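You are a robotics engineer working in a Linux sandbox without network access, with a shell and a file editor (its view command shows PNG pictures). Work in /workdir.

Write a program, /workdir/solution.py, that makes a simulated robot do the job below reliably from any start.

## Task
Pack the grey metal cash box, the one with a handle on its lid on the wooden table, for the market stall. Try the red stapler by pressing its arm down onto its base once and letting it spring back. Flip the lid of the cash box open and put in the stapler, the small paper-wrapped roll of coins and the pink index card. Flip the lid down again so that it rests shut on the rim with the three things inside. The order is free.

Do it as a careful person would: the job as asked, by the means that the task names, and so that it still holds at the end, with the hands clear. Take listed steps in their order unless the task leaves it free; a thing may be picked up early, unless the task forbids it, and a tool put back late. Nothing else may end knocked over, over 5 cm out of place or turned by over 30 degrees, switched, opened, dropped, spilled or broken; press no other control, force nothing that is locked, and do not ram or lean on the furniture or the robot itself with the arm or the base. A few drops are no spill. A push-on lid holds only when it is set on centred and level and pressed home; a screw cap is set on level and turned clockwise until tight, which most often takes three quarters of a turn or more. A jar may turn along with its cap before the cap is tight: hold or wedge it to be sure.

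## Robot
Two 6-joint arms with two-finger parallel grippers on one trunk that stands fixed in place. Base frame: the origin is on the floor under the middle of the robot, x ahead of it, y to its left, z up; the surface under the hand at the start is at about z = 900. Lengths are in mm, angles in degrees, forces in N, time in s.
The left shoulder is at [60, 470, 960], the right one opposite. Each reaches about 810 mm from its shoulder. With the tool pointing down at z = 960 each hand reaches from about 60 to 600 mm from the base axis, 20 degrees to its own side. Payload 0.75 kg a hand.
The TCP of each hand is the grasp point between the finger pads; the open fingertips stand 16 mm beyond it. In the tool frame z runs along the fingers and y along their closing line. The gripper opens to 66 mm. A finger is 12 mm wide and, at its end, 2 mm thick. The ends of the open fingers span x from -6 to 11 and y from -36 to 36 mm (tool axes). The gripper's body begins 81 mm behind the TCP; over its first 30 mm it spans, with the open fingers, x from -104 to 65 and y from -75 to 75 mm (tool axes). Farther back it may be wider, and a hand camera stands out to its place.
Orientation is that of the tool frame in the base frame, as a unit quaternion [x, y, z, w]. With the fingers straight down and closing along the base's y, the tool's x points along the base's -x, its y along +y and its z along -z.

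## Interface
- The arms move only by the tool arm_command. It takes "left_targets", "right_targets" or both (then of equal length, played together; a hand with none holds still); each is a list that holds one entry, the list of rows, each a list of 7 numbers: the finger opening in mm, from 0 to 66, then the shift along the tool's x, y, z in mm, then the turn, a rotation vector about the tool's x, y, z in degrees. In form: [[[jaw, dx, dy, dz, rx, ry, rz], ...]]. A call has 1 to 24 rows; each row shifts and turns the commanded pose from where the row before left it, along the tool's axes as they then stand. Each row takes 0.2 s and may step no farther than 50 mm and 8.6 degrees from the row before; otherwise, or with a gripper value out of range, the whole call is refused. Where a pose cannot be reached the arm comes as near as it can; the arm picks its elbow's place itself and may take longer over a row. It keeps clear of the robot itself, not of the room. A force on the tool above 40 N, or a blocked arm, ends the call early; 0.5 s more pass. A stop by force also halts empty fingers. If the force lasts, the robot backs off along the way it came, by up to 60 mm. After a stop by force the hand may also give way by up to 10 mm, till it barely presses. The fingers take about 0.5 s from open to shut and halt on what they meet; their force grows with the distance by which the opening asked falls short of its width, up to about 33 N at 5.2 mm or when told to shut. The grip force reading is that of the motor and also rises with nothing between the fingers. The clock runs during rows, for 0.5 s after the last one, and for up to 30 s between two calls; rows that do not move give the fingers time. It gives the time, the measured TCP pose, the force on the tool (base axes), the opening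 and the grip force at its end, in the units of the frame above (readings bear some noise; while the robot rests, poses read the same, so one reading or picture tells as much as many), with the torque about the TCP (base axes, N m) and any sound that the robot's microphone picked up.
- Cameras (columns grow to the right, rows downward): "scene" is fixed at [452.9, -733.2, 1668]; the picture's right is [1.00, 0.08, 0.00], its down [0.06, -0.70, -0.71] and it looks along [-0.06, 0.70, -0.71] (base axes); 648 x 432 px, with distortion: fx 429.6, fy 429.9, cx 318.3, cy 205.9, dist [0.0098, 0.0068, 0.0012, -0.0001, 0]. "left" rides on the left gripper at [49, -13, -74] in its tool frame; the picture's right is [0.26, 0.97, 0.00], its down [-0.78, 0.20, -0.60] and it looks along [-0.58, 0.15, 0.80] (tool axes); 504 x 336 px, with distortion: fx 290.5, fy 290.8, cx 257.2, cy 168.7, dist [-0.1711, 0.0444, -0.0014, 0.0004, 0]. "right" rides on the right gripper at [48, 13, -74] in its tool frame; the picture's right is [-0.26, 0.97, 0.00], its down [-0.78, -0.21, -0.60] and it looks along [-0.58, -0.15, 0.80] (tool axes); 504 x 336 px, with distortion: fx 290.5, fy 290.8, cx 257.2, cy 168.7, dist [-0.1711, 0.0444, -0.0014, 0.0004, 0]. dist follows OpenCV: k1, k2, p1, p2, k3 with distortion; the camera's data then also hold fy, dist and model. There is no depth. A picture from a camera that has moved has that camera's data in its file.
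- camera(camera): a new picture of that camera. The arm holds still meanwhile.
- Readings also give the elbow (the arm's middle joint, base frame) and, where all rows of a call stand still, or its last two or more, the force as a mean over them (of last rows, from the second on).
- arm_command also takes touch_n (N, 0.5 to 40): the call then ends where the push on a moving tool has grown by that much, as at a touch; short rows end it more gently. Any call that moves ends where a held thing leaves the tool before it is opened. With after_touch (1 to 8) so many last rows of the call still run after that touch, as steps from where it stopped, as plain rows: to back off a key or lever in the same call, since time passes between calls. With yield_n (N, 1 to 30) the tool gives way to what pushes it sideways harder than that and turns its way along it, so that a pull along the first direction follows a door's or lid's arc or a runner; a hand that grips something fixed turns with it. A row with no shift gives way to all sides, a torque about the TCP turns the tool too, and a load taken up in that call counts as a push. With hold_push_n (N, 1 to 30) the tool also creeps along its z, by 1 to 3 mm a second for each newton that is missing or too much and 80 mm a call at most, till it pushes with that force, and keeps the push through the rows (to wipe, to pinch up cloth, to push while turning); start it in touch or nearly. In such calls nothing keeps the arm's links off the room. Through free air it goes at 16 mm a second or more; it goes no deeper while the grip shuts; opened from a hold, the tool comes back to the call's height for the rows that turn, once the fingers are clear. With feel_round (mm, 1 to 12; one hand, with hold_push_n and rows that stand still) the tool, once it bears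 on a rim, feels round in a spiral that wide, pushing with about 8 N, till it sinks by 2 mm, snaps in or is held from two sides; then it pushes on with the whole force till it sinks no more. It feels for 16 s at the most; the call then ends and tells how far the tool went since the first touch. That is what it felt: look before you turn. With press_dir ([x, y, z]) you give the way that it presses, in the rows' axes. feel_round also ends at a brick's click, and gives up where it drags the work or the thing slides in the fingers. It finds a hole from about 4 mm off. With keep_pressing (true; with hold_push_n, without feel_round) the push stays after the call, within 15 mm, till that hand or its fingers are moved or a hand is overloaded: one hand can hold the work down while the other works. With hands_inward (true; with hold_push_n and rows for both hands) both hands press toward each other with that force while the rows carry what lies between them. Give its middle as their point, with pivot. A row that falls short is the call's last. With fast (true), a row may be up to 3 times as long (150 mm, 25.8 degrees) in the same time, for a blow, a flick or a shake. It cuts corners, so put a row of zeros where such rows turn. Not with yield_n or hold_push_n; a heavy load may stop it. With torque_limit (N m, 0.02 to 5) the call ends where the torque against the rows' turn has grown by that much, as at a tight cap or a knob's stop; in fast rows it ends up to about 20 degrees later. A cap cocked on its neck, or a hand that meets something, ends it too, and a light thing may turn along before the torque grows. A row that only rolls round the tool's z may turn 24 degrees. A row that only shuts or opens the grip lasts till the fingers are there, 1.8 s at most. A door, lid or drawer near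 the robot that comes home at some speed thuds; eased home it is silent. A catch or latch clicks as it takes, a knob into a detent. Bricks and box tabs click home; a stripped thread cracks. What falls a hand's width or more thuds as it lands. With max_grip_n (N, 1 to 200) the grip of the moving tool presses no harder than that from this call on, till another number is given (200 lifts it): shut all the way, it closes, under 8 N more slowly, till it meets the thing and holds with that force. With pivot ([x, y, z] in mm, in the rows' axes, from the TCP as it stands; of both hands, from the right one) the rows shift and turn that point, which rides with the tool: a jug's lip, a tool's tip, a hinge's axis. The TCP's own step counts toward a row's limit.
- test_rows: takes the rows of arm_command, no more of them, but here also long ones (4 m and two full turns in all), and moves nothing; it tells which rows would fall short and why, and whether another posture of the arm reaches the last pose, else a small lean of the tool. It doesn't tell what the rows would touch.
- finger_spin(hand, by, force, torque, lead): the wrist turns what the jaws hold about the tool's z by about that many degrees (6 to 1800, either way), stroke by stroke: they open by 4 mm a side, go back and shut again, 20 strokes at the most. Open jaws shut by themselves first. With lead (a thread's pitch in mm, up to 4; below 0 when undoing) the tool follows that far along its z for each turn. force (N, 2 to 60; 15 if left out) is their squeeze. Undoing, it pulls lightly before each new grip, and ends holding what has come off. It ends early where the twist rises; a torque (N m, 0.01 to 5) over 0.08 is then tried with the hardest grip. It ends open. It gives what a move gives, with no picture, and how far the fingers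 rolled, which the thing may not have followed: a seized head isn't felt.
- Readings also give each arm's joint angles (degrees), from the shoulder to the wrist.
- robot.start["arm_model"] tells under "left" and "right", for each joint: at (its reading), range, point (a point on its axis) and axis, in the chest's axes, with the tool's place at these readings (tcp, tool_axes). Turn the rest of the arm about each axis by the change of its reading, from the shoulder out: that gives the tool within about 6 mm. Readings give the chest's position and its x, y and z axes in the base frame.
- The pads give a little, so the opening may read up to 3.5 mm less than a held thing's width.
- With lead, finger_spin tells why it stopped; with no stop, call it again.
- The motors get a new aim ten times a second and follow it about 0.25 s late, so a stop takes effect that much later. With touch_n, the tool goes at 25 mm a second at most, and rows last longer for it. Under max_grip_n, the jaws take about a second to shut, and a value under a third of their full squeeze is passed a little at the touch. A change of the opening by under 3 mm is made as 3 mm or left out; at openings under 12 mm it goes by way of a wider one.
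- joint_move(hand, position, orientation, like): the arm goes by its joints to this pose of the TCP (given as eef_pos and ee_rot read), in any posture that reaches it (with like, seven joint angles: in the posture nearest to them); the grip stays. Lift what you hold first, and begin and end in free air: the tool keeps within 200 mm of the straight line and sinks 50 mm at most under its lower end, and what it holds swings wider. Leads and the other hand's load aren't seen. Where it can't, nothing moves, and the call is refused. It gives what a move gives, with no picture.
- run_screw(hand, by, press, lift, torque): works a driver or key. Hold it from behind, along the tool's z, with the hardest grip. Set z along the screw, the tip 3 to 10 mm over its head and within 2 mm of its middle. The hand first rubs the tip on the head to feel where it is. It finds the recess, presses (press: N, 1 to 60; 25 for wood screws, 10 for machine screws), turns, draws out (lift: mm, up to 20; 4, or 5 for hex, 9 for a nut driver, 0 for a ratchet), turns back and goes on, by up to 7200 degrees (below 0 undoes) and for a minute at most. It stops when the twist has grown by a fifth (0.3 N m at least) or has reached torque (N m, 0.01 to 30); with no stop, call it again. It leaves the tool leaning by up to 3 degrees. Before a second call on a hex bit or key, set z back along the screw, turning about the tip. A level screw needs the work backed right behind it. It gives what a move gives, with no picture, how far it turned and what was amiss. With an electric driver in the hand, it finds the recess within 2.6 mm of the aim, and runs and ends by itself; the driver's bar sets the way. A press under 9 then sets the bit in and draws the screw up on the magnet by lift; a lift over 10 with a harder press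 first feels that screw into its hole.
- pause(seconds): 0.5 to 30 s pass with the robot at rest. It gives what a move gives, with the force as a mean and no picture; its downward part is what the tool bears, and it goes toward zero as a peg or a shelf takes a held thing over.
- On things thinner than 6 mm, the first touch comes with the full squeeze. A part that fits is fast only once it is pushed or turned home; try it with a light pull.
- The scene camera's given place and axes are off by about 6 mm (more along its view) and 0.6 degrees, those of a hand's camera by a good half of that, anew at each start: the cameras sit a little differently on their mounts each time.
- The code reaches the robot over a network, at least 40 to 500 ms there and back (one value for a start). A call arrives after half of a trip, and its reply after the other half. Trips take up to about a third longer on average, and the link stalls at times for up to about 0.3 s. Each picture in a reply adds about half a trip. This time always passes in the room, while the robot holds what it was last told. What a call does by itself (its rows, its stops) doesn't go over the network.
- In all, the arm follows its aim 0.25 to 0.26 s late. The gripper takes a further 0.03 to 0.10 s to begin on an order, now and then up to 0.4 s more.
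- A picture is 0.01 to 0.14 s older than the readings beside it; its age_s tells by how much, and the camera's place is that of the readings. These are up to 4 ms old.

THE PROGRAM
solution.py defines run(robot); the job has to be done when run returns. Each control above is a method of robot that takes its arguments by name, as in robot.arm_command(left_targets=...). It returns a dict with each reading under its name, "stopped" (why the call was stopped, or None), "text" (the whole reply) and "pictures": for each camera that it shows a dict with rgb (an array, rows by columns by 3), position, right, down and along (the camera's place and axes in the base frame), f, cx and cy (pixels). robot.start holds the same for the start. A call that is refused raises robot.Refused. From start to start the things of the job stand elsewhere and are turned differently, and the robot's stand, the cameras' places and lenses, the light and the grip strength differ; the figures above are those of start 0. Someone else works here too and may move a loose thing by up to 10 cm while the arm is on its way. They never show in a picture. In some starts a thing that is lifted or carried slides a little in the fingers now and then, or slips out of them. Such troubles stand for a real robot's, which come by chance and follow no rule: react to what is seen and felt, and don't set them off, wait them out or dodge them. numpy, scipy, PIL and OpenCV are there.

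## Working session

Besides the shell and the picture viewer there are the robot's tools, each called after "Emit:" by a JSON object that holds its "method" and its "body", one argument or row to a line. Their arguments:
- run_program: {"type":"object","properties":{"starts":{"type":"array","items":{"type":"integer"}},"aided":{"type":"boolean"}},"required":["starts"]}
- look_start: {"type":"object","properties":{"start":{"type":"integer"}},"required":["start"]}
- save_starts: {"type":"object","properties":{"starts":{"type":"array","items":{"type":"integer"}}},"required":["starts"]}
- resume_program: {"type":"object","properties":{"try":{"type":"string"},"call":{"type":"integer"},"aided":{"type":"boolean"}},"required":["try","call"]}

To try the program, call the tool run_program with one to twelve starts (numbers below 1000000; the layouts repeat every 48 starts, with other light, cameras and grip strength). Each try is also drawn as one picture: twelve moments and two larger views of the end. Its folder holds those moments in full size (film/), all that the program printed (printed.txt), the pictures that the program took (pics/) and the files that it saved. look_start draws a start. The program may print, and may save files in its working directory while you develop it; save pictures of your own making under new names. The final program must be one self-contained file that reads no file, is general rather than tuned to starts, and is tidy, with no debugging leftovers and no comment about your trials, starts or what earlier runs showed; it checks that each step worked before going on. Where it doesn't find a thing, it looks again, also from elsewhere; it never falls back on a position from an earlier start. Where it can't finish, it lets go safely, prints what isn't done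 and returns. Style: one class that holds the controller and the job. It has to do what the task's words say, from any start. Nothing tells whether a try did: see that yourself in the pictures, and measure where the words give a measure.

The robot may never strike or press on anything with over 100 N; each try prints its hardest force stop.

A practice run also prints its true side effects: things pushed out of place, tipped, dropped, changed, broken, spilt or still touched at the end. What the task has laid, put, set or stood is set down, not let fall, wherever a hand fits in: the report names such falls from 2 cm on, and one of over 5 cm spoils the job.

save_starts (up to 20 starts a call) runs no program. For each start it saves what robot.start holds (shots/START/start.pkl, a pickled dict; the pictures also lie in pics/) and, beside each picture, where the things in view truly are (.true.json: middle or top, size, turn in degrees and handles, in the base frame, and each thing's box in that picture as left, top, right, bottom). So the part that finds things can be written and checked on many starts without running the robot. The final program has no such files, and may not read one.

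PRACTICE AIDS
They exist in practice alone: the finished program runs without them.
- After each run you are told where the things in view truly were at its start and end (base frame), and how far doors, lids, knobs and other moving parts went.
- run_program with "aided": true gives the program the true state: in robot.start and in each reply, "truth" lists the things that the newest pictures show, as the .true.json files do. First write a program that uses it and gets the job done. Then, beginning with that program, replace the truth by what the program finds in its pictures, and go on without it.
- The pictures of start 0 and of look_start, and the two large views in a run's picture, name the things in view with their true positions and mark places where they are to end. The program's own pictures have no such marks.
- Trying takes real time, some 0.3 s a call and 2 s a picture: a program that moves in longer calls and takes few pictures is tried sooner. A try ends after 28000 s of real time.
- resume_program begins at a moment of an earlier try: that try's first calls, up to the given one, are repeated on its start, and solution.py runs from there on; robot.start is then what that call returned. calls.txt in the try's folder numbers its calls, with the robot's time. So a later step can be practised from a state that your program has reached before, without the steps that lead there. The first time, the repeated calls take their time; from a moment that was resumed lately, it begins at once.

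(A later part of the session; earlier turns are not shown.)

```bash
cd /workdir; cat parts/e_vision.py
```

```text
    # ---------------------------------------------------------------- seeing
    # One Gaussian estimate holds the places of the things together with the errors of the
    # joints and of the cameras' mounts. Every picture refines it by the things' outlines.

    def start_estimate(self):
        spreads = {("scene", "mount"): [5, 5, 10, 0.6, 0.6, 0.6]}
        for hand in ("left", "right"):
            spreads[hand, "offset"] = [0.8, 1, 0.8, 2.5, 1.3, 2.5]
            spreads[hand, "sag"] = [1e-3, 0.04, 0.15, 0.4, 0.4, 1e-3]
            spreads[hand, "mount"] = [2.3, 2.3, 5, 0.35, 0.35, 0.35]
        spreads.update({name: [1, 1, 1] for name in self.things})
        ends = np.cumsum([len(spread) for spread in spreads.values()])
        self.slots = {key: np.arange(end - len(spread), end) for (key, spread), end in zip(spreads.items(), ends)}
        self.state = np.zeros(ends[-1])
        self.covariance = np.diag(np.concatenate(list(spreads.values())) ** 2.0)

    def place_of(self, name):
        return self.state[self.slots[name]].copy()

    def pose_of(self, name, state=None):
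        x, y, yaw = np.moveaxis((self.state if state is None else state)[..., self.slots[name]], -1, 0)
        return lying(x, y, yaw, BOX_FLOOR * self.things[name].packed)

    def forget(self, key, values, spread):
        """Start a part of the estimate afresh."""
        slots = self.slots[key]
        self.state[slots] = values
        self.covariance[slots, :] = self.covariance[:, slots] = 0
        self.covariance[slots, slots] = np.square(spread)

    def believe(self, name, place, spread=8.0):
        self.forget(name, place, [spread, spread, spread / 2])
        self.things[name].found = True

    def camera_pose(self, view, state=None):
        state = self.state if state is None else state
        pose = view.mount @ motion(state[..., self.slots[view.name, "mount"]])
        return self.carrier_pose(view, state) @ pose

    def carrier_pose(self, view, state):
        if view.name == "scene":
            return np.eye(4)
        arm = self.arms[view.name]
        return self.tool_at(arm, view.joints + self.joint_errors(arm, view.torques, state))

    @staticmethod
    def pixels(view, points):
        """Where points, given in the camera's frame, show in the picture."""
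        depth = np.maximum(points[..., Z], 1)
        x, y = points[..., X] / depth, points[..., Y] / depth
        k1, k2, p1, p2, _ = view.distortion
        square = np.minimum(x * x + y * y, 2.5)
        gain = 1 + square * (k1 + square * k2)
        bent = np.stack([x * gain + 2 * p1 * x * y + p2 * (square + 2 * x * x),
                         y * gain + 2 * p2 * x * y + p1 * (square + 2 * y * y)], -1)
        return np.clip(bent * view.focal + view.centre, -3000, 3000)

    @staticmethod
    def sample(image, pixels, outside=0.0):
        pixels = pixels.astype(np.float32)
        return cv2.remap(image, pixels[..., 0], pixels[..., 1], cv2.INTER_LINEAR, borderValue=outside)

    def level_pixels(self, view, xs, ys, z):
        """Pixels of a level grid, rows along x and columns along y."""
        grid = np.stack(np.broadcast_arrays(xs[:, None], ys[None, :], z), -1)
        return self.pixels(view, apply(inverse(self.camera_pose(view)), grid))

    def make_view(self, name, picture):
        """A picture with its camera's model, the parts hidden by the arms, and its colour maps."""
        pose = shift(*picture["position"])
        axes = np.column_stack([picture["right"], picture["down"], picture["along"]])
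        pose[:3, :3] = Rotation.from_matrix(axes).as_matrix()
        view = SimpleNamespace(name=name, mount=pose, distortion=np.array(picture["dist"], float),
                               focal=np.array([picture["f"], picture["fy"]]),
                               centre=np.array([picture["cx"], picture["cy"]]),
                               rgb=np.asarray(picture["rgb"], np.float32))
        if name != "scene":
            arm = self.arms[name]
            view.joints, view.jaw = arm.read, arm.width
            view.torques = self.weight_torques(arm, arm.read)
            view.mount = inverse(self.tool_at(arm, arm.read)) @ pose
        view.arms = [(arm, self.true_joints(arm), arm.width) for arm in self.arms.values()]
        view.hidden = self.hidden_by_arms(view)
        view.maps = self.colour_maps(view)
        return view

    def hidden_by_arms(self, view):
        height, width = view.rgb.shape[:2]
        grid = np.stack(np.meshgrid(np.arange(1.5, width, 4), np.arange(1.5, height, 4)), -1)
        rays = cv2.undistortPoints(((grid - view.centre) / view.focal).reshape(-1, 1, 2), np.eye(3), view.distortion)
        rays = np.c_[rays[:, 0], np.ones(len(rays))]
        rays /= np.linalg.norm(rays, axis=1, keepdims=True)
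        hidden = np.zeros(len(rays), bool)
        for arm, joints, jaw in view.arms:
            if arm.name == view.name:
                joints = view.joints + self.joint_errors(arm, view.torques, self.state)
            centres, radii = self.arm_balls(arm, joints, self.hand_balls(jaw))
            centres = apply(inverse(self.camera_pose(view)), centres)
            distances = np.linalg.norm(centres, axis=1)
            radii = radii + (2 if arm.name == view.name else 10)
            apart = distances > radii + 12
            hidden |= (rays @ centres[apart].T > np.sqrt(distances[apart] ** 2 - radii[apart] ** 2)).any(1)
        return cv2.resize(hidden.reshape(grid.shape[:2]).astype(np.float32), (width, height))

    def colour_maps(self, view):
        """How much each pixel is of each colour, from 0 to 1, judged against the table's wood."""
        logs = np.log(cv2.GaussianBlur(view.rgb, (0, 0), 0.7) + 6)
        features = np.dstack([logs[..., 0] - logs[..., 1], logs[..., 1] - logs[..., 2], logs[..., 1]])
        pixels = self.level_pixels(view, np.arange(300, 620, 8.0), np.arange(-450, 400, 8.0), TABLE)
        red, yellow, light = self.sample(features, pixels)[self.sample(view.hidden, pixels, 1) < 0.1].T
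        wood = (red + yellow > 0.18) & (red + yellow < 0.65) & (abs(red - yellow) < 0.18) & (light > 3.9)
        if wood.sum() > 40:
            self.wood[view.name] = np.median([red[wood], yellow[wood], light[wood]], axis=1)
        table = self.wood.get(view.name, np.array([0.16, 0.2, 5.0]))
        red, yellow, light = np.moveaxis(features - table.astype(np.float32), -1, 0)
        warmth = red + yellow

        def above(values, level, softness):
            return np.clip(0.5 + (values - np.float32(level)) / softness, 0, 1)

        lit = above(light, -1.5, 0.4)
        return {
            "light": light,
            "line": cv2.morphologyEx(light, cv2.MORPH_BLACKHAT, np.ones((7, 7), np.uint8)) * 3,
            "dark": above(-light, 0.85, 0.4),
            "grey": above(-warmth, 0.12, 0.16) * above(warmth, -0.385, 0.07) * above(yellow - red, -0.25, 0.1) * lit,
            "pink": above(red - yellow, 0.2, 0.16) * above(-yellow, 0.07, 0.08) * above(-red, -0.5, 0.15) * lit,
            "red": above(red, 0.3, 0.25) * above(red - yellow, 0.33, 0.2) * above(yellow, -0.27, 0.1),
            "orange": above(warmth, 0.25, 0.3) * above(yellow, 0.03, 0.1) * above(light, -0.9, 0.3),
            "brown": above(warmth, 0.17, 0.2) * above(yellow, 0.02, 0.1) * above(-light, 0.05, 0.3) * lit,
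        }

    def probes_of(self, name):
        if name == BOX and self.lid:
            upright = apply(hinged(self.lid), np.array([(x, y, 66) for x in (-110, 0, 110) for y in (-30, 65)]))
            probes = border_probes(121, 80, 12, 6, 22) + border_probes(125, 84, 52, 5, 22)
            return np.vstack([probes, np.c_[upright, np.ones(len(upright))]])
        return np.array(self.things[name].probes, float)

    def match_scores(self, name, view, xs, ys, yaws):
        """How well the thing fits a picture at each place of a grid: about 1 at best."""
        thing, probes, cell = self.things[name], self.probes_of(name), xs[1] - xs[0]
        pad = int(np.hypot(probes[:, X], probes[:, Y]).max() / cell) + 2
        wide_x, wide_y = (axis[0] + cell * np.arange(-pad, len(axis) + pad) for axis in (xs, ys))
        evidence = (view.maps[thing.colour] - 0.5) * (1 - view.hidden)
        layers = {z: self.sample(evidence, self.level_pixels(view, wide_x, wide_y, TABLE + z + BOX_FLOOR * thing.packed))
                  for z in set(probes[:, Z])}
        scores = np.zeros((len(yaws), len(xs), len(ys)), np.float32)
        for score, yaw in zip(scores, yaws):
            cells = np.round(apply(turn(Z, yaw), probes[:, :3]) / cell).astype(int) + pad
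            for (i, j, _), (z, weight) in zip(cells, probes[:, 2:]):
                score += np.float32(weight) * layers[z][i:i + len(xs), j:j + len(ys)]
        return scores / np.maximum(probes[:, 3], 0).sum()

    def match_grid(self, name, view, place, leeway, cell, yaws):
        """Places around a given one, and their scores."""
        xs, ys = (middle + np.arange(-half, half + cell / 2, cell) for middle, half in zip(place, leeway))
        yaws = place[2] + yaws
        places = np.stack(np.meshgrid(yaws, xs, ys, indexing="ij"), -1)[..., [1, 2, 0]]
        on_table = xs[:, None] > (self.edge or 0) + 25 * (name == STAMP)
        return places, self.match_scores(name, view, xs, ys, yaws) * on_table

    def discover(self, name, views):
        """Search the table for a thing, in pictures that may be some cm out of line."""
        thing, total = self.things[name], 0
        middle, leeway = thing.zone
        for view in views:
            places, scores = self.match_grid(name, view, (*middle, 0), leeway, 3.5, np.arange(0, thing.period, 9))
            for other in self.things:
                if other != name and self.things[other].found and not self.things[other].packed:
                    offsets = apply(inverse(self.pose_of(other)), np.dstack([places[0, ..., :2], 0 * scores[0]]))
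                    half = abs(self.things[other].parts[0]).max(0) + 8 if other != BOX or not self.lid else [0, 0]
                    scores[:, (abs(offsets[..., X]) < half[X]) & (abs(offsets[..., Y]) < half[Y])] = 0
            scores = np.clip(scores - thing.sure / 2, 0, None)
            total = total + maximum_filter(scores, (3, 9, 9), mode="wrap") + 0.2 * scores
        thing.found = False
        if total.max() > thing.sure * 0.7:
            self.believe(name, places[np.unravel_index(total.argmax(), total.shape)], 15)

    def varied_states(self):
        return self.state + 1e-3 * np.vstack([np.zeros(len(self.state)), np.eye(len(self.state))])

    def track(self, name, view, aimed_at=False):
        """Match a known thing in a picture, also if it has been moved. Tells whether it shows."""
        thing, states = self.things[name], self.varied_states()
        to_camera = inverse(self.camera_pose(view, states))
        pixels = self.pixels(view, apply(to_camera @ self.pose_of(name, states), np.vstack(thing.parts)))
        slopes = (pixels[1:] - pixels[0]).reshape(len(self.state), -1).T
        slopes = np.linalg.pinv(slopes[:, self.slots[name]]) @ slopes
        doubt = slopes @ self.covariance @ slopes.T + np.diag([3.0, 3.0, 4.0]) ** 2
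        reach = 90 if name in (CARD, COINS) else 54
        places, scores = self.match_grid(name, view, self.place_of(name), (129, 129), 3, np.arange(-reach, reach + 1, 6))
        offsets = places - self.place_of(name)
        surprise = ((offsets @ np.linalg.inv(doubt)) * offsets).sum(-1)
        best = np.unravel_index((scores - 0.012 * np.minimum(surprise, 16)).argmax(), scores.shape)
        if scores[best] < thing.sure:
            return False
        if surprise[best] > 16:
            if not aimed_at and scores[best] < 1.5 * thing.sure:
                return False
            self.believe(name, places[best], 20)
            return self.track(name, view)
        places, scores = self.match_grid(name, view, places[best], (20, 20), 1, np.arange(-16, 17, 2))
        places, weights = places.reshape(-1, 3), np.exp((scores.ravel() - scores.max()) / 0.02)
        noise = np.cov(places.T, aweights=weights, bias=True) + np.eye(3) * thing.blur ** 2
        gain = self.covariance @ slopes.T @ np.linalg.inv(slopes @ self.covariance @ slopes.T + noise)
        self.state = self.state + gain @ (np.average(places, 0, weights) - self.place_of(name))
        self.covariance = self.covariance - gain @ slopes @ self.covariance
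        return True

    def spots(self, name):
        """Some points that a look at the thing should take in."""
        thing = self.things[name]
        points = np.vstack([thing.parts[0], apply(hinged(self.lid), thing.parts[1])] if name == BOX else thing.parts)
        return apply(self.pose_of(name), points[::len(points) // 12 | 1] * [1.1, 1.1, 1])

    def outline_of(self, view, pose, shape, least_spacing):
        """Points along a convex part's outline, their pixels and their outward normals."""
        x, y, z = apply(pose, shape).mean(0)
        facing = apply(turn(X, bearing(y, np.hypot(x, z))) @ turn(Y, -bearing(x, z)) @ pose, shape)
        if facing[:, Z].min() < 10 or z < 0:
            return None
        hull = cv2.convexHull((1000 * facing[:, :2] / facing[:, 2:]).astype(np.float32), returnPoints=False)
        hull = shape[np.r_[hull[:, 0], hull[0]]]
        lengths = np.r_[0, np.cumsum(np.linalg.norm(np.diff(hull, axis=0), axis=1))]
        spacing = max(np.linalg.norm([x, y, z]) * 5 / view.focal[0], least_spacing)
        marks = np.arange(0, lengths[-1] - 0.3, spacing)[:, None] + [0, 0.3]
        points = np.stack([np.interp(marks, lengths, column) for column in hull.T], -1)
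        return self.with_normals(view, pose, points[:, 0], points[:, 1])

    def with_normals(self, view, pose, points, neighbours):
        pixels = self.pixels(view, apply(pose, points))
        tangents = self.pixels(view, apply(pose, neighbours)) - pixels
        return points, pixels, tangents[:, ::-1] * [1, -1] / (np.linalg.norm(tangents, axis=1, keepdims=True) + 1e-9)

    def finger_samples(self, view):
        """Outlines of the fingertips: per part its owner (none), colour, points, pixels and normals."""
        pose = inverse(self.camera_pose(view)) @ self.carrier_pose(view, self.state)
        outlines = [self.outline_of(view, pose, (FINGER + [0, view.jaw / 2, 0]) * [1, side, 1], 1.5) for side in (1, -1)]
        return [(None, "dark", *(part[outline[0][:, Z] > -4] for part in outline)) for outline in outlines]

    def thing_samples(self, view):
        """The same for the things, as far as nothing else stands before or behind their outlines."""
        to_camera = inverse(self.camera_pose(view))
        cover, outlines = view.hidden.copy(), []
        for name, thing in self.things.items():
            shapes = [thing.parts[0], apply(hinged(self.lid), thing.parts[1])] if name == BOX else thing.parts
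            for shape in shapes if thing.found else []:
                outline = self.outline_of(view, to_camera @ self.pose_of(name), shape, 4)
                if outline is not None:
                    cv2.fillPoly(cover, [np.round(outline[1]).astype(np.int32)], 1.0)
                    if name in (BOX, STAPLER, CARD) and not thing.packed:
                        outlines.append((name, outline))
        samples = []
        for name, (points, pixels, normals) in outlines:
            clear = self.sample(cover, (pixels + 3 * normals)[None], 1)[0] < 0.1
            clear &= (points[:, Z] > 30) | (name != BOX)
            samples.append((name, self.things[name].colour, points[clear], pixels[clear], normals[clear]))
        if self.things[BOX].found and not self.lid:
            samples.append(self.seam_samples(view, to_camera @ self.pose_of(BOX)))
        return [sample for sample in samples if len(sample[2])]

    def seam_samples(self, view, pose):
        """The same for the dark line between the box and its shut lid, on the walls that face the camera."""
        along = np.arange(-108, 109, 8.0)
        points = np.array([(x, y, 53) for x in along[abs(along) > 40] for y in (-84, 84)]
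                          + [(x, y, 53) for y in along[abs(along) < 70] for x in (-125, 125)])
        outward = np.where(abs(points) == [125, 84, 0], np.sign(points), 0)
        to_eye = inverse(pose)[:3, 3] - points
        facing = (to_eye * outward).sum(1) > 0.3 * np.linalg.norm(to_eye, axis=1)
        points, pixels, normals = self.with_normals(view, pose, points, points + np.cross(outward, [0, 0, 0.3]))
        clear = facing & (self.sample(view.hidden, pixels[None], 1)[0] < 0.1)
        return BOX, "line", points[clear], pixels[clear], normals[clear]

    def find_edges(self, view, owner, colour, pixels, normals, reach):
        """How far along each normal the part's colour ends, and whether it plainly does so."""
        offsets = np.arange(-int(reach.max()) - 4, int(reach.max()) + 5)
        lines = pixels[:, None] + normals[:, None] * offsets[:, None]
        share = self.sample(view.maps[colour], lines)
        blocked = self.sample(view.hidden if owner else np.zeros_like(view.hidden), lines, 1) > 0.1
        windows = np.lib.stride_tricks.sliding_window_view
        kernel = [0, 0, 0, 1, 1.6, 1, 0, 0, 0] if colour == "line" else [1, 1, 1, 0.6, 0, -0.6, -1, -1, -1]
        drop = windows(share, 9, axis=1) @ np.array(kernel) / 3.6
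        drop[windows(blocked, 9, axis=1).any(-1) | (abs(offsets[4:-4]) > reach[:, None])] = 0
        rows = np.arange(len(pixels))
        best = (drop * (1 - 0.3 * (offsets[4:-4] / reach[:, None]) ** 2)).argmax(1)
        if colour == "line":
            near = share[rows[:, None], best[:, None] + np.arange(2, 7)] ** 2 + 1e-6
            return offsets[4:-4][best] + near @ np.arange(-2, 3) / near.sum(1), drop[rows, best] > 0.2
        colours = self.sample(view.rgb, lines)[rows[:, None], best[:, None] + np.arange(1, 8)]
        colours = colours - 0.8 * colours.mean(-1, keepdims=True)
        contrast = colours[:, 0] - colours[:, -1]
        inside = np.einsum("ijk,ik->ij", colours - colours[:, -1:], contrast)
        inside = np.clip(inside / (np.square(contrast).sum(1, keepdims=True) + 1e-6), 0, 1)
        return offsets[4:-4][best] + inside.sum(1) - 3.5, drop[rows, best] > 0.4

    def refine(self, views, samples_of):
        """Fit the estimate to the outlines in pictures."""
        prior, stiffness = self.state.copy(), np.linalg.inv(self.covariance)
        for shrink in (1, 0.7, 0.45, 0.3, 0.15, 0, 0):
            states, found = self.varied_states(), []
            for view in views:
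                to_camera = inverse(self.camera_pose(view, states))
                for owner, colour, points, pixels, normals in samples_of(view):
                    pose = self.pose_of(owner, states) if owner else self.carrier_pose(view, states)
                    seen = apply(to_camera @ pose, points)
                    slopes = ((self.pixels(view, seen[1:]) - pixels) * normals).sum(-1).T / 1e-3
                    spread = np.sqrt(((slopes @ self.covariance) * slopes).sum(1))
                    reach = np.clip(shrink * np.minimum(3 * spread, 40), 3, 5 if colour == "line" else None)
                    miss, plain = self.find_edges(view, owner, colour, pixels, normals, reach)
                    noise = np.hypot(1.2, view.focal[0] / seen[0, :, Z]) * (1.5 if colour == "grey" else 1)
                    found.append(np.c_[miss, reach, noise, slopes][plain])
            if sum(map(len, found)) < 12:
                self.state = prior
                return
            found = np.vstack(found)
            (misses, reaches, noises), slopes, change = found[:, :3].T, found[:, 3:], np.zeros(len(prior))
            for scale in (1, 0.5, 0.3, 0.2, 0.2):
                left = misses - slopes @ change
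                weights = 1 / (noises ** 2 + (reaches / 4) ** 2) / (1 + (left / (scale * reaches + 0.3)) ** 2)
                information = stiffness + slopes.T @ (slopes * weights[:, None])
                pull = slopes.T @ (weights * misses) + stiffness @ (prior - self.state)
                change = np.linalg.solve(information, pull)
            self.state = self.state + change
        self.covariance = np.linalg.inv(information)

    def fit_fingers(self, arm, views):
        """Find how a hand's camera truly sits, from the fingertips: they are dark in every picture."""
        own = [view for view in views if view.name == arm.name] + [arm.sight]
        arm.sight.maps["dark"] = np.min([view.maps["dark"] for view in own], 0)
        self.refine([arm.sight], self.finger_samples)
        for view in own:
            view.hidden = self.hidden_by_arms(view)
```

```bash
cd /workdir; cat parts/f_motion.py parts/g_room.py
```

```text
    # ---------------------------------------------------------------- moving
    # Goals are true joint angles. The commands add the joints' estimated errors, their
    # friction and sag, and a bias that is learned from where the arm comes to rest.

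    def note(self, reply):
        self.heard += str(reply.get("heard", ""))
        for arm in self.arms.values():
            arm.measured = shift(*reply[arm.name + "_eef_pos"])
            arm.measured[:3, :3] = Rotation.from_quat(reply[arm.name + "_ee_rot"]).as_matrix()
            arm.read = self.joints_for(arm, arm.measured)
            arm.width = reply[arm.name + "_grip_width"]

    def true_joints(self, arm):
        return arm.read + self.joint_errors(arm, self.weight_torques(arm, arm.read), self.state)

    def tool(self, arm):
        return self.tool_at(arm, self.true_joints(arm))

    def anchor(self, arm):
        """Make the commanded pose, which all rows start from, a known one."""
        arm.command = arm.measured
        self.note(self.robot.joint_move(hand=arm.name, position=arm.command[:3, 3].tolist(),
                                        orientation=Rotation.from_matrix(arm.command[:3, :3]).as_quat().tolist()))
        arm.goal = self.true_joints(arm)

    def send(self, arm, poses, **options):
        """Command tool poses, in rows of an allowed length."""
        rows = []
        for pose in poses:
            step = step_between(arm.command, pose)
            for left in range(int(max(np.linalg.norm(step[:3]) / 48, np.linalg.norm(step[3:]) / 8.3)) + 1, 0, -1):
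                step = step_between(arm.command, pose) / left
                rows.append([float(arm.jaw)] + step.tolist())
                arm.command = arm.command @ motion(step)
        for first in range(0, len(rows), 24):
            reply = self.robot.arm_command(**{arm.name + "_targets": [rows[first:first + 24]]}, **options)
            self.note(reply)
            if reply["stopped"]:
                arm.command, arm.goal = arm.measured, self.true_joints(arm)
                if "measured" not in reply["stopped"]:
                    self.anchor(arm)
                raise Setback(reply["stopped"])

    def drive(self, arm, path, free=True):
        """Go through joint positions. In touch with something (not free), the misses teach nothing."""
        reference = self.true_joints(arm) if free else arm.goal
        commands = []
        for joints in path:
            moving = abs(joints - reference) > DEAD_BAND
            arm.heading = np.where(moving, np.sign(joints - reference), arm.heading)
            reference = np.where(moving | ((joints - reference) * arm.heading > 0), joints, reference)
            torques = self.weight_torques(arm, joints)
            lag = (SAG * torques - (FRICTION + LOAD_FRICTION * abs(torques)) * arm.heading
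                   + np.where(arm.heading > 0, *arm.bias))
            commands.append(self.tool_at(arm, joints - self.joint_errors(arm, torques, self.state) - lag))
        self.send(arm, commands)
        arm.goal = path[-1]
        if free:
            miss = np.clip(self.true_joints(arm) - arm.goal, -0.9, 0.9)
            arm.bias += np.where(miss * arm.heading < 0, 0.8, 0.4) * miss * [arm.heading > 0, arm.heading < 0]

    @staticmethod
    def eased(count):
        """Shares of a move's way, with short last steps."""
        return np.r_[np.arange(1, count), count - 0.5, count - 0.2, count] / count

    def glide(self, arm, poses, pace=20.0, free=True):
        """Go through one or more tool poses on straight lines, by about pace mm a row."""
        poses, last, way = np.reshape(poses, (-1, 4, 4)), self.tool_at(arm, arm.goal), []
        for number, pose in enumerate(poses, 1):
            step = step_between(last, pose)
            count = int(max(np.linalg.norm(step[:3]) / pace, np.linalg.norm(step[3:]) / 5)) + 1
            shares = self.eased(count) if number == len(poses) else np.arange(1, count + 1) / count
            way.extend(last @ motion(shares[:, None] * step))
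            last = pose
        path = self.joints_for(arm, np.array(way))
        if ((path < JOINT_LOW - JOINT_RESERVE) | (path > JOINT_HIGH + JOINT_RESERVE)).any():
            raise Setback("the way is out of reach")
        self.drive(arm, path, free)

    def settle(self, arm, tolerance=1.5):
        """Correct what is left between the goal and where the tool rests."""
        for _ in range(3):
            if np.linalg.norm((self.tool(arm) - self.tool_at(arm, arm.goal))[:3, 3]) < tolerance:
                return
            self.drive(arm, [arm.goal] * 2)

    def sink(self, arm, most, lag=5.0):
        """Lower the tool in short steps until something holds it up by a lag. Tells whether something does."""
        for _ in range(int(most / 3)):
            before = self.tool(arm)[Z, 3]
            goal = shift(z=-3) @ self.tool_at(arm, arm.goal)
            self.glide(arm, goal, free=False)
            height = self.tool(arm)[Z, 3]
            if height - goal[Z, 3] > lag and before - height < 1.5:
                return True
        return False

    def set_jaw(self, arm, opening):
        if opening != arm.jaw:
            arm.jaw = opening
            self.send(arm, [arm.command] * 2)

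    def travel(self, arm, target):
        """Go to joint angles through free air, by a detour where the straight way is not clear."""
        start = self.true_joints(arm)
        jaw = max(arm.jaw, arm.width)
        shares = np.linspace(0, 1, 13)[:, None]

        def gaps(paths):
            return self.gaps(arm, paths, jaw, self.blocks(self.lid, without=[arm.load]), self.load_balls(arm))

        ends = gaps(np.array([start, target]))
        wanted = np.minimum(ends[0] + 120 * shares[:, 0], ends[1] + 120 * (1 - shares[:, 0])).clip(None, 15) - 3

        def bent(shares, *bulge):
            bulge = np.stack(bulge, -1)[..., None, :]
            return (start + shares * (target - start) + bulge[..., :6] * np.sin(np.pi * shares)
                    + bulge[..., 6:] * np.sin(2 * np.pi * shares))

        def recipe(*bulge):
            paths = bent(shares, *bulge)
            inside = np.minimum(paths - JOINT_LOW, JOINT_HIGH - paths) + JOINT_RESERVE
            return [inside / 2, (gaps(paths) - wanted) / 3], np.square(bulge).sum(0) / 1000

        bulge = np.zeros(12)
        if (gaps(bent(shares, *bulge)) < wanted).any():
            bulge = self.best([self.optimise(recipe, [(-45, 45)] * 6 + [(-20, 20)] * 6, 300)], "no clear way").values
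        tools = self.tool_at(arm, bent(shares, *bulge))
        steps = np.array([step_between(*pair) for pair in zip(tools, tools[1:])])
        rows = np.maximum(np.linalg.norm(steps[:, :3], axis=1) / 36, np.linalg.norm(steps[:, 3:], axis=1) / 7)
        rows = np.r_[0, np.cumsum(rows + 1e-6)]
        marks = np.interp(self.eased(int(rows[-1]) + 1) * rows[-1], rows, shares[:, 0])
        self.drive(arm, bent(marks[:, None], *bulge))

    def take_turn(self, arm):
        """Park the other arm, so that this one has the table to itself."""
        for other in self.arms.values():
            if other is not arm and abs(other.read - other.home).max() > 8:
                self.travel(other, other.home)

    # -------------------------------------------------------------- planning
    # A recipe turns a batch of trial values into slacks and a dislike. A slack under 0
    # rules a trial out; from 1 on it is comfortable.

    def blocks(self, lid, without=()):
        """Boxes that the arms keep clear of: name, pose and half sizes."""
        near, far = (self.edge, self.edge) if self.edge else (280, 400)
        fixed = [("table", (near, 1400), (-1200, 1200), (400, TABLE)),
                 ("stand", (-500, 195), (-700, 700), (400, 835)),
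                 ("tray", (near + 190, 1400), (-1200, 1200), (400, TABLE + 28)),
                 ("scales", (near + 20, 1400), (-1200, -440), (400, TABLE + 22)),
                 ("machines", (near + 400, 1400), (-1200, 1200), (400, 1800)),
                 ("shelves", (near + 150, 1400), (self.left_end, 1200), (400, 2000))]
        fixed += [("arm base", (0, 120), (y - 60, y + 60), (400, 1010)) for y in (470, -470)]
        if not self.edge:
            fixed.append(("unseen", (near, 1400), (-1200, 1200), (400, TABLE + 150)))
        blocks = [(name, shift(*np.mean(spans, 1)), np.ptp(spans, axis=1) / 2) for name, *spans in fixed]
        for name, thing in self.things.items():
            if thing.found and name not in without:
                pose = self.pose_of(name)
                blocks += [(name, pose @ shift(*middle), half) for middle, half in thing.blocks]
                if name == BOX:
                    blocks.append(("floor", pose, (119, 78, BOX_FLOOR)))
                    pose = pose @ hinged(lid)
                    blocks += [("lid", pose @ shift(*middle), half) for middle, half in LID_BLOCKS]
        return [block for block in blocks if block[0] not in without]

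    def load_balls(self, arm):
        """The balls of what the arm carries, in the tool's frame."""
        if arm.load is None:
            return None
        balls = self.things[arm.load].balls
        return apply(arm.grip, balls[:, :3]), balls[:, 3]

    @staticmethod
    def distances(points, pose, half):
        """How far points lie outside a box (below 0: inside)."""
        local = abs(apply(inverse(pose).astype(np.float32), points)) - np.float32(half)
        x, y, z = local[..., X], local[..., Y], local[..., Z]
        outside = np.sqrt(np.maximum(x, 0) ** 2 + np.maximum(y, 0) ** 2 + np.maximum(z, 0) ** 2)
        return outside + np.minimum(np.maximum(np.maximum(x, y), z), 0)

    def gaps(self, arm, joints, jaw, blocks, load=None, touch=None):
        """The least room around the arm, beyond a margin that grows away from the fingertips.

        touch tells, by a block's name, up to how many mm from their tips the fingers may touch it.
        """
        balls = self.hand_balls(jaw)
        centres, radii = self.arm_balls(arm, joints, balls)
        depths = np.r_[TIP - balls[:, Z], np.full(len(radii) - len(balls), 300)]
        radii = radii + np.interp(depths, [0, 110, 300], [1, 5, 12])
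        if load is not None:
            centres = np.concatenate([centres, apply(self.tool_at(arm, joints), load[0])], -2)
            radii, depths = np.r_[radii, load[1] + 2], np.r_[depths, np.full(len(load[1]), 300)]
        centres, least = centres.astype(np.float32), np.inf
        for name, pose, half in blocks:
            first = np.searchsorted(np.maximum.accumulate(depths), (touch or {}).get(name, 0))
            room = self.distances(centres[..., first:, :], pose, half) - np.float32(radii[first:])
            least = np.minimum(least, room.min(-1))
        return least

    def slacks(self, arm, poses, jaw, blocks, load=None, touch=None):
        """Slacks of a run of tool poses: joint ranges, joint jumps and room."""
        joints = self.joints_for(arm, poses)
        inside = np.minimum(joints - JOINT_LOW, JOINT_HIGH - joints) / 14
        jumps = (70 - abs(np.diff(joints, axis=-2))) / 25
        room = self.gaps(arm, joints, jaw, blocks, load, touch) / 10
        return [inside.min(-2), jumps.min((-2, -1), initial=1), room.min(-1)]

    def thing_slack(self, name, poses, blocks):
        """Slack of the room around a thing that is moved through poses, apart from what it lies on."""
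        balls = self.things[name].balls
        centres = apply(poses, balls[:, :3]).astype(np.float32)
        rooms = [(self.distances(centres, pose, half) - balls[:, 3]).min((-2, -1))
                 for block, pose, half in blocks if block not in ("table", "floor", "stand", CARD)]
        return np.min(rooms, 0) / 12

    def optimise(self, recipe, bounds, count=500):
        """Breed the best values within bounds."""
        low, high = np.array(bounds, float).T
        values = self.random.uniform(low, high, (3 * count, len(low)))
        for spread in (0.3, 0.2, 0.14, 0.1, 0.07, 0.05, 0.035, 0.025, 0.015, 0):
            slacks, dislike = recipe(*values.T)
            slacks = np.hstack([np.reshape(slack, (len(values), -1)) for slack in slacks])
            costs = (np.clip(1 - slacks, 0, 1) ** 2 + 10 * np.maximum(-slacks, 0) + 3 * (slacks < 0)).sum(1) + dislike
            order = np.argsort(costs)[:count // 20]
            plan = SimpleNamespace(values=values[order[0]], cost=costs[order[0]], slack=slacks[order[0]].min())
            values = np.repeat(values[order], 20, axis=0)
            noise = self.random.normal(size=values.shape) * (self.random.random(values.shape) < 0.5)
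            noise[::20] = 0
            values = np.clip(values + spread * (high - low) * noise, low, high)
        return plan

    def plans(self, recipe, bounds, arms=None):
        """The best plan of each arm for a recipe that takes the arm first."""
        plans = []
        for arm in arms or self.arms.values():
            plans.append(self.optimise(partial(recipe, arm), bounds))
            plans[-1].arm = arm
        return plans

    @staticmethod
    def best(plans, complaint):
        plans = [plan for plan in plans if plan.slack >= 0]
        if not plans:
            raise Setback(complaint)
        return min(plans, key=lambda plan: plan.cost)
```

```bash
cd /workdir; cat parts/h_look.py parts/i_things.py
```

```text
    # --------------------------------------------------------------- looking

    def picture(self, name):
        return self.make_view(name, self.robot.camera(camera=name)["pictures"][name])

    def in_sight(self, view, cameras, points):
        """Which points a camera would show, neither behind an arm nor behind the things."""
        seen = apply(inverse(cameras), points)
        pixels = self.pixels(view, seen).reshape(-1, len(points), 2)
        shown = (self.sample(view.hidden, pixels, 1) < 0.1).reshape(seen.shape[:-1])
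        for name, pose, half in self.blocks(self.lid):
            outside = self.distances(points, pose, half) > 10
            if name == BOX or name == "lid" or name in self.things and outside.all():
                eyes = apply(inverse(pose), cameras[..., None, :3, 3])
                rays = apply(inverse(pose), points) - eyes + 1e-6
                hits = np.stack([(-np.array(half) - eyes) / rays, (half - eyes) / rays])
                enter, leave = hits.min(0).max(-1), hits.max(0).min(-1)
                shown &= (enter > leave) | (enter > 0.97) | (leave < 0)
        return shown

    def plan_look(self, arm, points, distance, near=None, azimuths=(-180, 180), tilts=(0, 45)):
        """Joints for a picture of points, from about a distance and if possible close to given joints."""
        near = self.true_joints(arm) if near is None else near
        middle, blocks = points.mean(0), self.blocks(self.lid, [arm.load])
        mount = arm.sight.mount @ motion(self.state[self.slots[arm.name, "mount"]])

        def cameras(azimuth, tilt, roll, away, nod):
            return shift(*middle) @ aimed(azimuth, tilt, roll) @ shift(z=-away) @ turn(X, nod)

        def recipe(*values):
            tools = cameras(*values) @ inverse(mount)
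            missed = 1 - self.in_sight(arm.sight, cameras(*values), points).mean(-1)
            detour = np.square((self.joints_for(arm, tools) - near) / [40, 40, 40, 70, 70, 120]).sum(-1)
            return (self.slacks(arm, tools[:, None], OPEN, blocks, self.load_balls(arm)),
                    8 * missed + 0.3 * detour + 3 * np.log(values[3] / distance) ** 2)

        bounds = [azimuths, tilts, (-270, 270), (0.7 * distance, 2.2 * distance), (-22, 8)]
        plan = self.optimise(recipe, bounds, 300)
        plan.arm, plan.joints = arm, self.joints_for(arm, cameras(*plan.values) @ inverse(mount))
        return plan

    def look(self, *plans):
        """Carry out the best of some planned looks."""
        plan = self.best(plans, "there is no place to look from")
        self.take_turn(plan.arm)
        if plan.arm.load is None:
            self.set_jaw(plan.arm, OPEN)
        self.travel(plan.arm, plan.joints)
        return self.picture(plan.arm.name)

    def observe(self, view, wanted=None):
        """Bring the estimate up to date with a picture. Tells whether the wanted thing shows in it."""
        for key, slots in self.slots.items():
            drift = 1.0 if key in self.things else 0.04 if key[1] == "offset" else 0
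            self.covariance[slots, slots] += (3 * drift if key == wanted else drift) ** 2
        names = [name for name, thing in self.things.items() if thing.found and name != wanted and not thing.packed]
        shown = wanted is not None and self.track(wanted, view, True)
        for name in names:
            if name != STAMP and self.in_sight(view, self.camera_pose(view), self.spots(name)).mean() > 0.3:
                self.track(name, view)
        self.refine([view], self.thing_samples)
        return shown

    def find(self, arm, name, near=None):
        """Have a close look at a thing before handling it, and search for it if it is gone."""
        if self.things[name].found:
            for distance in (340, 420) if name == BOX else (190, 330):
                if self.observe(self.look(self.plan_look(arm, self.spots(name), distance, near)), name):
                    return
        self.rediscover(name)
        raise Setback(f"the {name} was not where it had been")

    def agreement(self, view, name):
        """The share of a thing's outline that shows where the estimate has it."""
        plain = [self.find_edges(view, owner, colour, pixels, normals, np.full(len(pixels), 4.0))[1]
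                 for owner, colour, _, pixels, normals in self.thing_samples(view) if owner == name]
        return np.concatenate(plain + [np.zeros(3)]).mean()

    def check_unmoved(self, name, planned):
        if abs(self.place_of(name) - planned).max() > 15:
            raise Setback(f"the {name} has been moved")

    def approach(self, arm, name, poses):
        """Go to the first of the poses that a function gives, and see from there that the thing is still in place."""
        planned = self.place_of(name)
        self.take_turn(arm)
        self.travel(arm, self.joints_for(arm, poses()[0]))
        self.settle(arm)
        view = self.picture(arm.name)
        shown = self.observe(view, None if name == BOX else name)
        self.check_unmoved(name, planned)
        if not shown and self.agreement(view, name) < 0.3:
            raise Setback(f"the {name} does not show where it was")
        return poses()

    def prepare(self, arm, name, poses):
        """Look at a thing and approach it. Gives the poses for where it is seen to be."""
        planned = self.place_of(name)
        self.find(arm, name, self.joints_for(arm, poses()[0]))
        self.check_unmoved(name, planned)
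        return self.approach(arm, name, poses)

    def scan(self):
        """Pictures of the whole front of the table, from somewhat different places each time."""
        for hand, middles in (("left", (310, 90)), ("right", (-420, -230, -40))):
            for middle in middles:
                points = np.array([(x, middle + y, TABLE + 20) for x in np.linspace(290, 690 - abs(middle) / 3, 6)
                                   for y in np.linspace(-170, 170, 6)])
                yield self.look(self.plan_look(self.arms[hand], points + self.random.normal(0, 10, 3), 380, tilts=(0, 35)))

    def rediscover(self, name):
        self.things[name].found = False
        views = []
        for view in self.scan():
            self.observe(view)
            views.append(view)
        self.discover(name, views + [self.picture("scene")])
        if not self.things[name].found:
            raise Setback(f"the {name} is nowhere to be seen")
        for view in views:
            self.track(name, view)
        if name == BOX:
            self.find_front(views)

    def edge_rises(self, view, xs, ys):
        """How plainly the table's wood begins at each x. From in front, the board's lower edge is what shows."""
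        eye = self.camera_pose(view)[:3, 3]
        xs = np.arange(xs[0] - 3, xs[-1] + 20.5)
        pixels = self.level_pixels(view, xs - BOARD * np.maximum(xs - eye[X], 0) / (eye[Z] - TABLE + BOARD), ys, TABLE)
        light, clear = self.sample(view.maps["light"], pixels), self.sample(view.hidden, pixels, 1) < 0.1
        colour = np.max([self.sample(view.maps[name], pixels) for name in ("pink", "red", "orange", "grey")], 0)
        wood = clear & (abs(light) < 0.3) & (colour < 0.4)
        usable = [clear[i] & wood[i + 6:i + 24].all(0) for i in range(len(xs) - 23)]
        return np.array([max(np.percentile((light[i + 6] - light[i])[columns], 40), 0) if columns.sum() > 12 else 0
                         for i, columns in enumerate(usable)])

    def measure_edge(self, views, xs, ys):
        """Find the table's front edge within a range, where the pictures agree on it."""
        rises = sum(np.tanh(self.edge_rises(view, xs, ys)) for view in views)
        peak = np.convolve(rises, np.ones(7), "same").argmax()
        if rises[peak] < 0.1:
            raise Setback("the table's edge does not show")
        self.edge = np.average(xs, weights=rises ** 2 * (abs(xs - xs[peak]) < 7))

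    def lock_contrast(self, view):
        """The long side of the box that faces a camera (+1 or -1), and how its middle stands out, if it shows."""
        box, camera = self.pose_of(BOX), self.camera_pose(view)
        eye = (inverse(box) @ camera)[:3, 3]
        side = np.sign(eye[Y])
        points = apply(box, np.array([(middle + x, side * 84, 28 + z) for middle in (-26, 0, 26)
                                      for x in (-6, -3, 3, 6) for z in (-4, 0, 4)]))
        sharpness = view.focal[0] * (abs(eye[Y]) - 84) / np.square(eye - [0, side * 84, 28]).sum()
        if sharpness < 0.25 or not self.in_sight(view, camera, points).all():
            return side, None
        colours = np.log(self.sample(view.rgb, self.pixels(view, apply(inverse(camera), points))[None])[0] + 6)
        left, middle, right = np.median(colours.reshape(3, -1, 3), axis=1)
        return side, min(np.linalg.norm(middle - left), np.linalg.norm(middle - right))

    def find_front(self, views):
        """Turn the box's frame so that its y points to the side with the lock."""
        for _ in range(4):
            votes = [side * np.clip(contrast / 0.14 - 1, -1, 1)
                     for side, contrast in map(self.lock_contrast, views) if contrast is not None]
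            if abs(sum(votes)) > 0.55:
                self.state[self.slots[BOX][2]] += 180 * (sum(votes) < 0)
                return
            yaw = self.place_of(BOX)[2]
            wall = np.array([(x, 86, z) for x in (-60, -30, 0, 30, 60) for z in (20, 50)])
            views = views + [self.look(*(
                self.plan_look(arm, apply(self.pose_of(BOX), wall * [1, side, 1]), 280, None,
                               (yaw - 90 * side - 35, yaw - 90 * side + 35), (35, 65))
                for arm in self.arms.values() for side in (1, -1)))]
            self.observe(views[-1], BOX)
        raise Setback("the front of the cash box cannot be told from its back")

    def survey(self):
        """Find the things and the table's edge, and the errors of the arms and cameras along with them."""
        views = [self.picture("scene"), *self.scan()]
        for arm in self.arms.values():
            self.fit_fingers(arm, views)
        for name in (CARD, STAPLER, COINS, BOX):
            self.discover(name, views)
            for view in views if self.things[name].found else []:
                self.track(name, view)
        self.refine(views, self.thing_samples)
        if self.things[CARD].found:
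            self.left_end = self.place_of(CARD)[Y] + 70
        self.measure_edge(views, np.arange(230.0, 450), np.arange(-450, self.left_end - 20, 4.0))
        self.discover(STAMP, views)
        for view in views if self.things[STAMP].found else []:
            self.track(STAMP, view)
        if self.things[BOX].found:
            self.find_front(views)


    # ------------------------------------------------------ stapler and coins

    def press_poses(self, *leaning):
        """Tool poses well over the stapler's nose, just over it, and with its arm down."""
        return self.pose_of(STAPLER) @ shift([52, 52, 54], 0, [115, 62, 38]) @ downward(*columns(*leaning)) @ tips()

    def plan_press(self):
        blocks = self.blocks(self.lid, [STAPLER])

        def recipe(arm, pitch, roll, flip):
            slacks = self.slacks(arm, self.press_poses(pitch, roll, flip), 14, blocks)
            return slacks, (pitch / 30) ** 2 + (roll / 25) ** 2

        return self.plans(recipe, [(-28, 28), (-24, 24), (0, 1)])

    @staticmethod
    def grasp(name, along, pitch, roll, flip):
        """The tool's pose in the frame of the stapler or the coin roll."""
        height, depth = (43, 21) if name == STAPLER else (12.5, 8 - abs(roll) / 6)
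        return shift(along, 0, height) @ downward(pitch, roll, flip) @ tips(-depth)

    @staticmethod
    def awkwardness(along, pitch, roll, _):
        return (along / 20) ** 2 + (pitch / 55) ** 2 + (roll / 35) ** 2

    def handling_slacks(self, arm, name, pose, grasp, blocks, taking):
        """Slacks of taking a thing up from a pose, or of setting it down there."""
        tool = pose @ grasp
        poses = stacked(shift(z=LIFT) @ tool, shift(z=LIFT / 2) @ tool, tool, tool @ shift(z=-25), tool @ shift(z=-BACK_OFF))
        jaw = GRIPS[name].taking if taking else GRIPS[name].leaving
        slacks = self.slacks(arm, poses, jaw, blocks, touch=dict.fromkeys(("table", "floor", CARD), 22))
        return slacks if taking else slacks + [self.thing_slack(name, stacked(pose, shift(z=LIFT) @ pose), blocks)]

    def in_box(self, x, y, yaw):
        return self.pose_of(BOX) @ shift(x, y, BOX_FLOOR) @ turn(Z, yaw)

    def plan_packing(self, name, take=True, put=True, lid=LID_OPEN, arms=None, grasp=None):
        """Plans to take the stapler or the coin roll and to put it into the box, toward a corner."""
        blocks = self.blocks(lid, [name])

        def recipe(arm, x, y, yaw, *values):
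            slacks, grasps = [], self.grasp(name, *values)
            if take:
                slacks += self.handling_slacks(arm, name, self.pose_of(name), grasps, blocks, True)
            if put:
                slacks += self.handling_slacks(arm, name, self.in_box(x, y, yaw), grasps, blocks, False)
            return slacks, self.awkwardness(*values) + (2 - abs(x) / 100 - abs(y) / 60) * 0.4 * put

        bounds = GRIPS[name].bounds if grasp is None else list(zip(grasp, grasp))
        return self.plans(recipe, [(-95, 95), (-55, 55), (-200, 200)] + bounds, arms)

    def plan_staging(self, name, avoid=None, arms=None, grasp=None):
        """Plans to set a thing down elsewhere: clear of some points, and where it can be packed from."""
        packing = self.best(self.plan_packing(name, take=False), f"the {name} cannot be put into the box")
        packing_grasp = self.grasp(name, *packing.values[3:])
        blocks, later = self.blocks(self.lid, [name]), self.blocks(LID_OPEN, [name])
        card = [block for block in blocks if block[0] == CARD]
        balls = self.things[name].balls

        def recipe(arm, x, y, yaw, *values):
            spot, grasps = lying(x, y, yaw), self.grasp(name, *values)
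            slacks = self.handling_slacks(arm, name, spot, grasps, blocks, False)
            slacks += self.handling_slacks(packing.arm, name, spot, packing_grasp, later, True)
            if grasp is None:
                slacks += self.handling_slacks(arm, name, self.pose_of(name), grasps, blocks, True)
            centres = apply(spot, balls[:, :3])
            rooms = [centres[..., X] - self.edge + 10, self.left_end - 30 - centres[..., Y],
                     self.distances(centres, self.pose_of(BOX), (130, 110, 80))]
            rooms += [self.distances(centres * [1, 1, 0] + [0, 0, TABLE], *block[1:]) for block in card]
            slacks += [(room - balls[:, 3]).min(-1) / 15 for room in rooms]
            if avoid is not None:
                middle, half = self.things[name].blocks[0]
                slacks.append((self.distances(avoid[0], spot @ shift(*middle), half) - avoid[1]).min(-1) / 15 - 0.5)
            return slacks, self.awkwardness(*values)

        bounds = GRIPS[name].bounds if grasp is None else list(zip(grasp, grasp))
        return self.plans(recipe, [(self.edge + 25, self.edge + 260), (-420, self.left_end), (-200, 200)] + bounds, arms)
```

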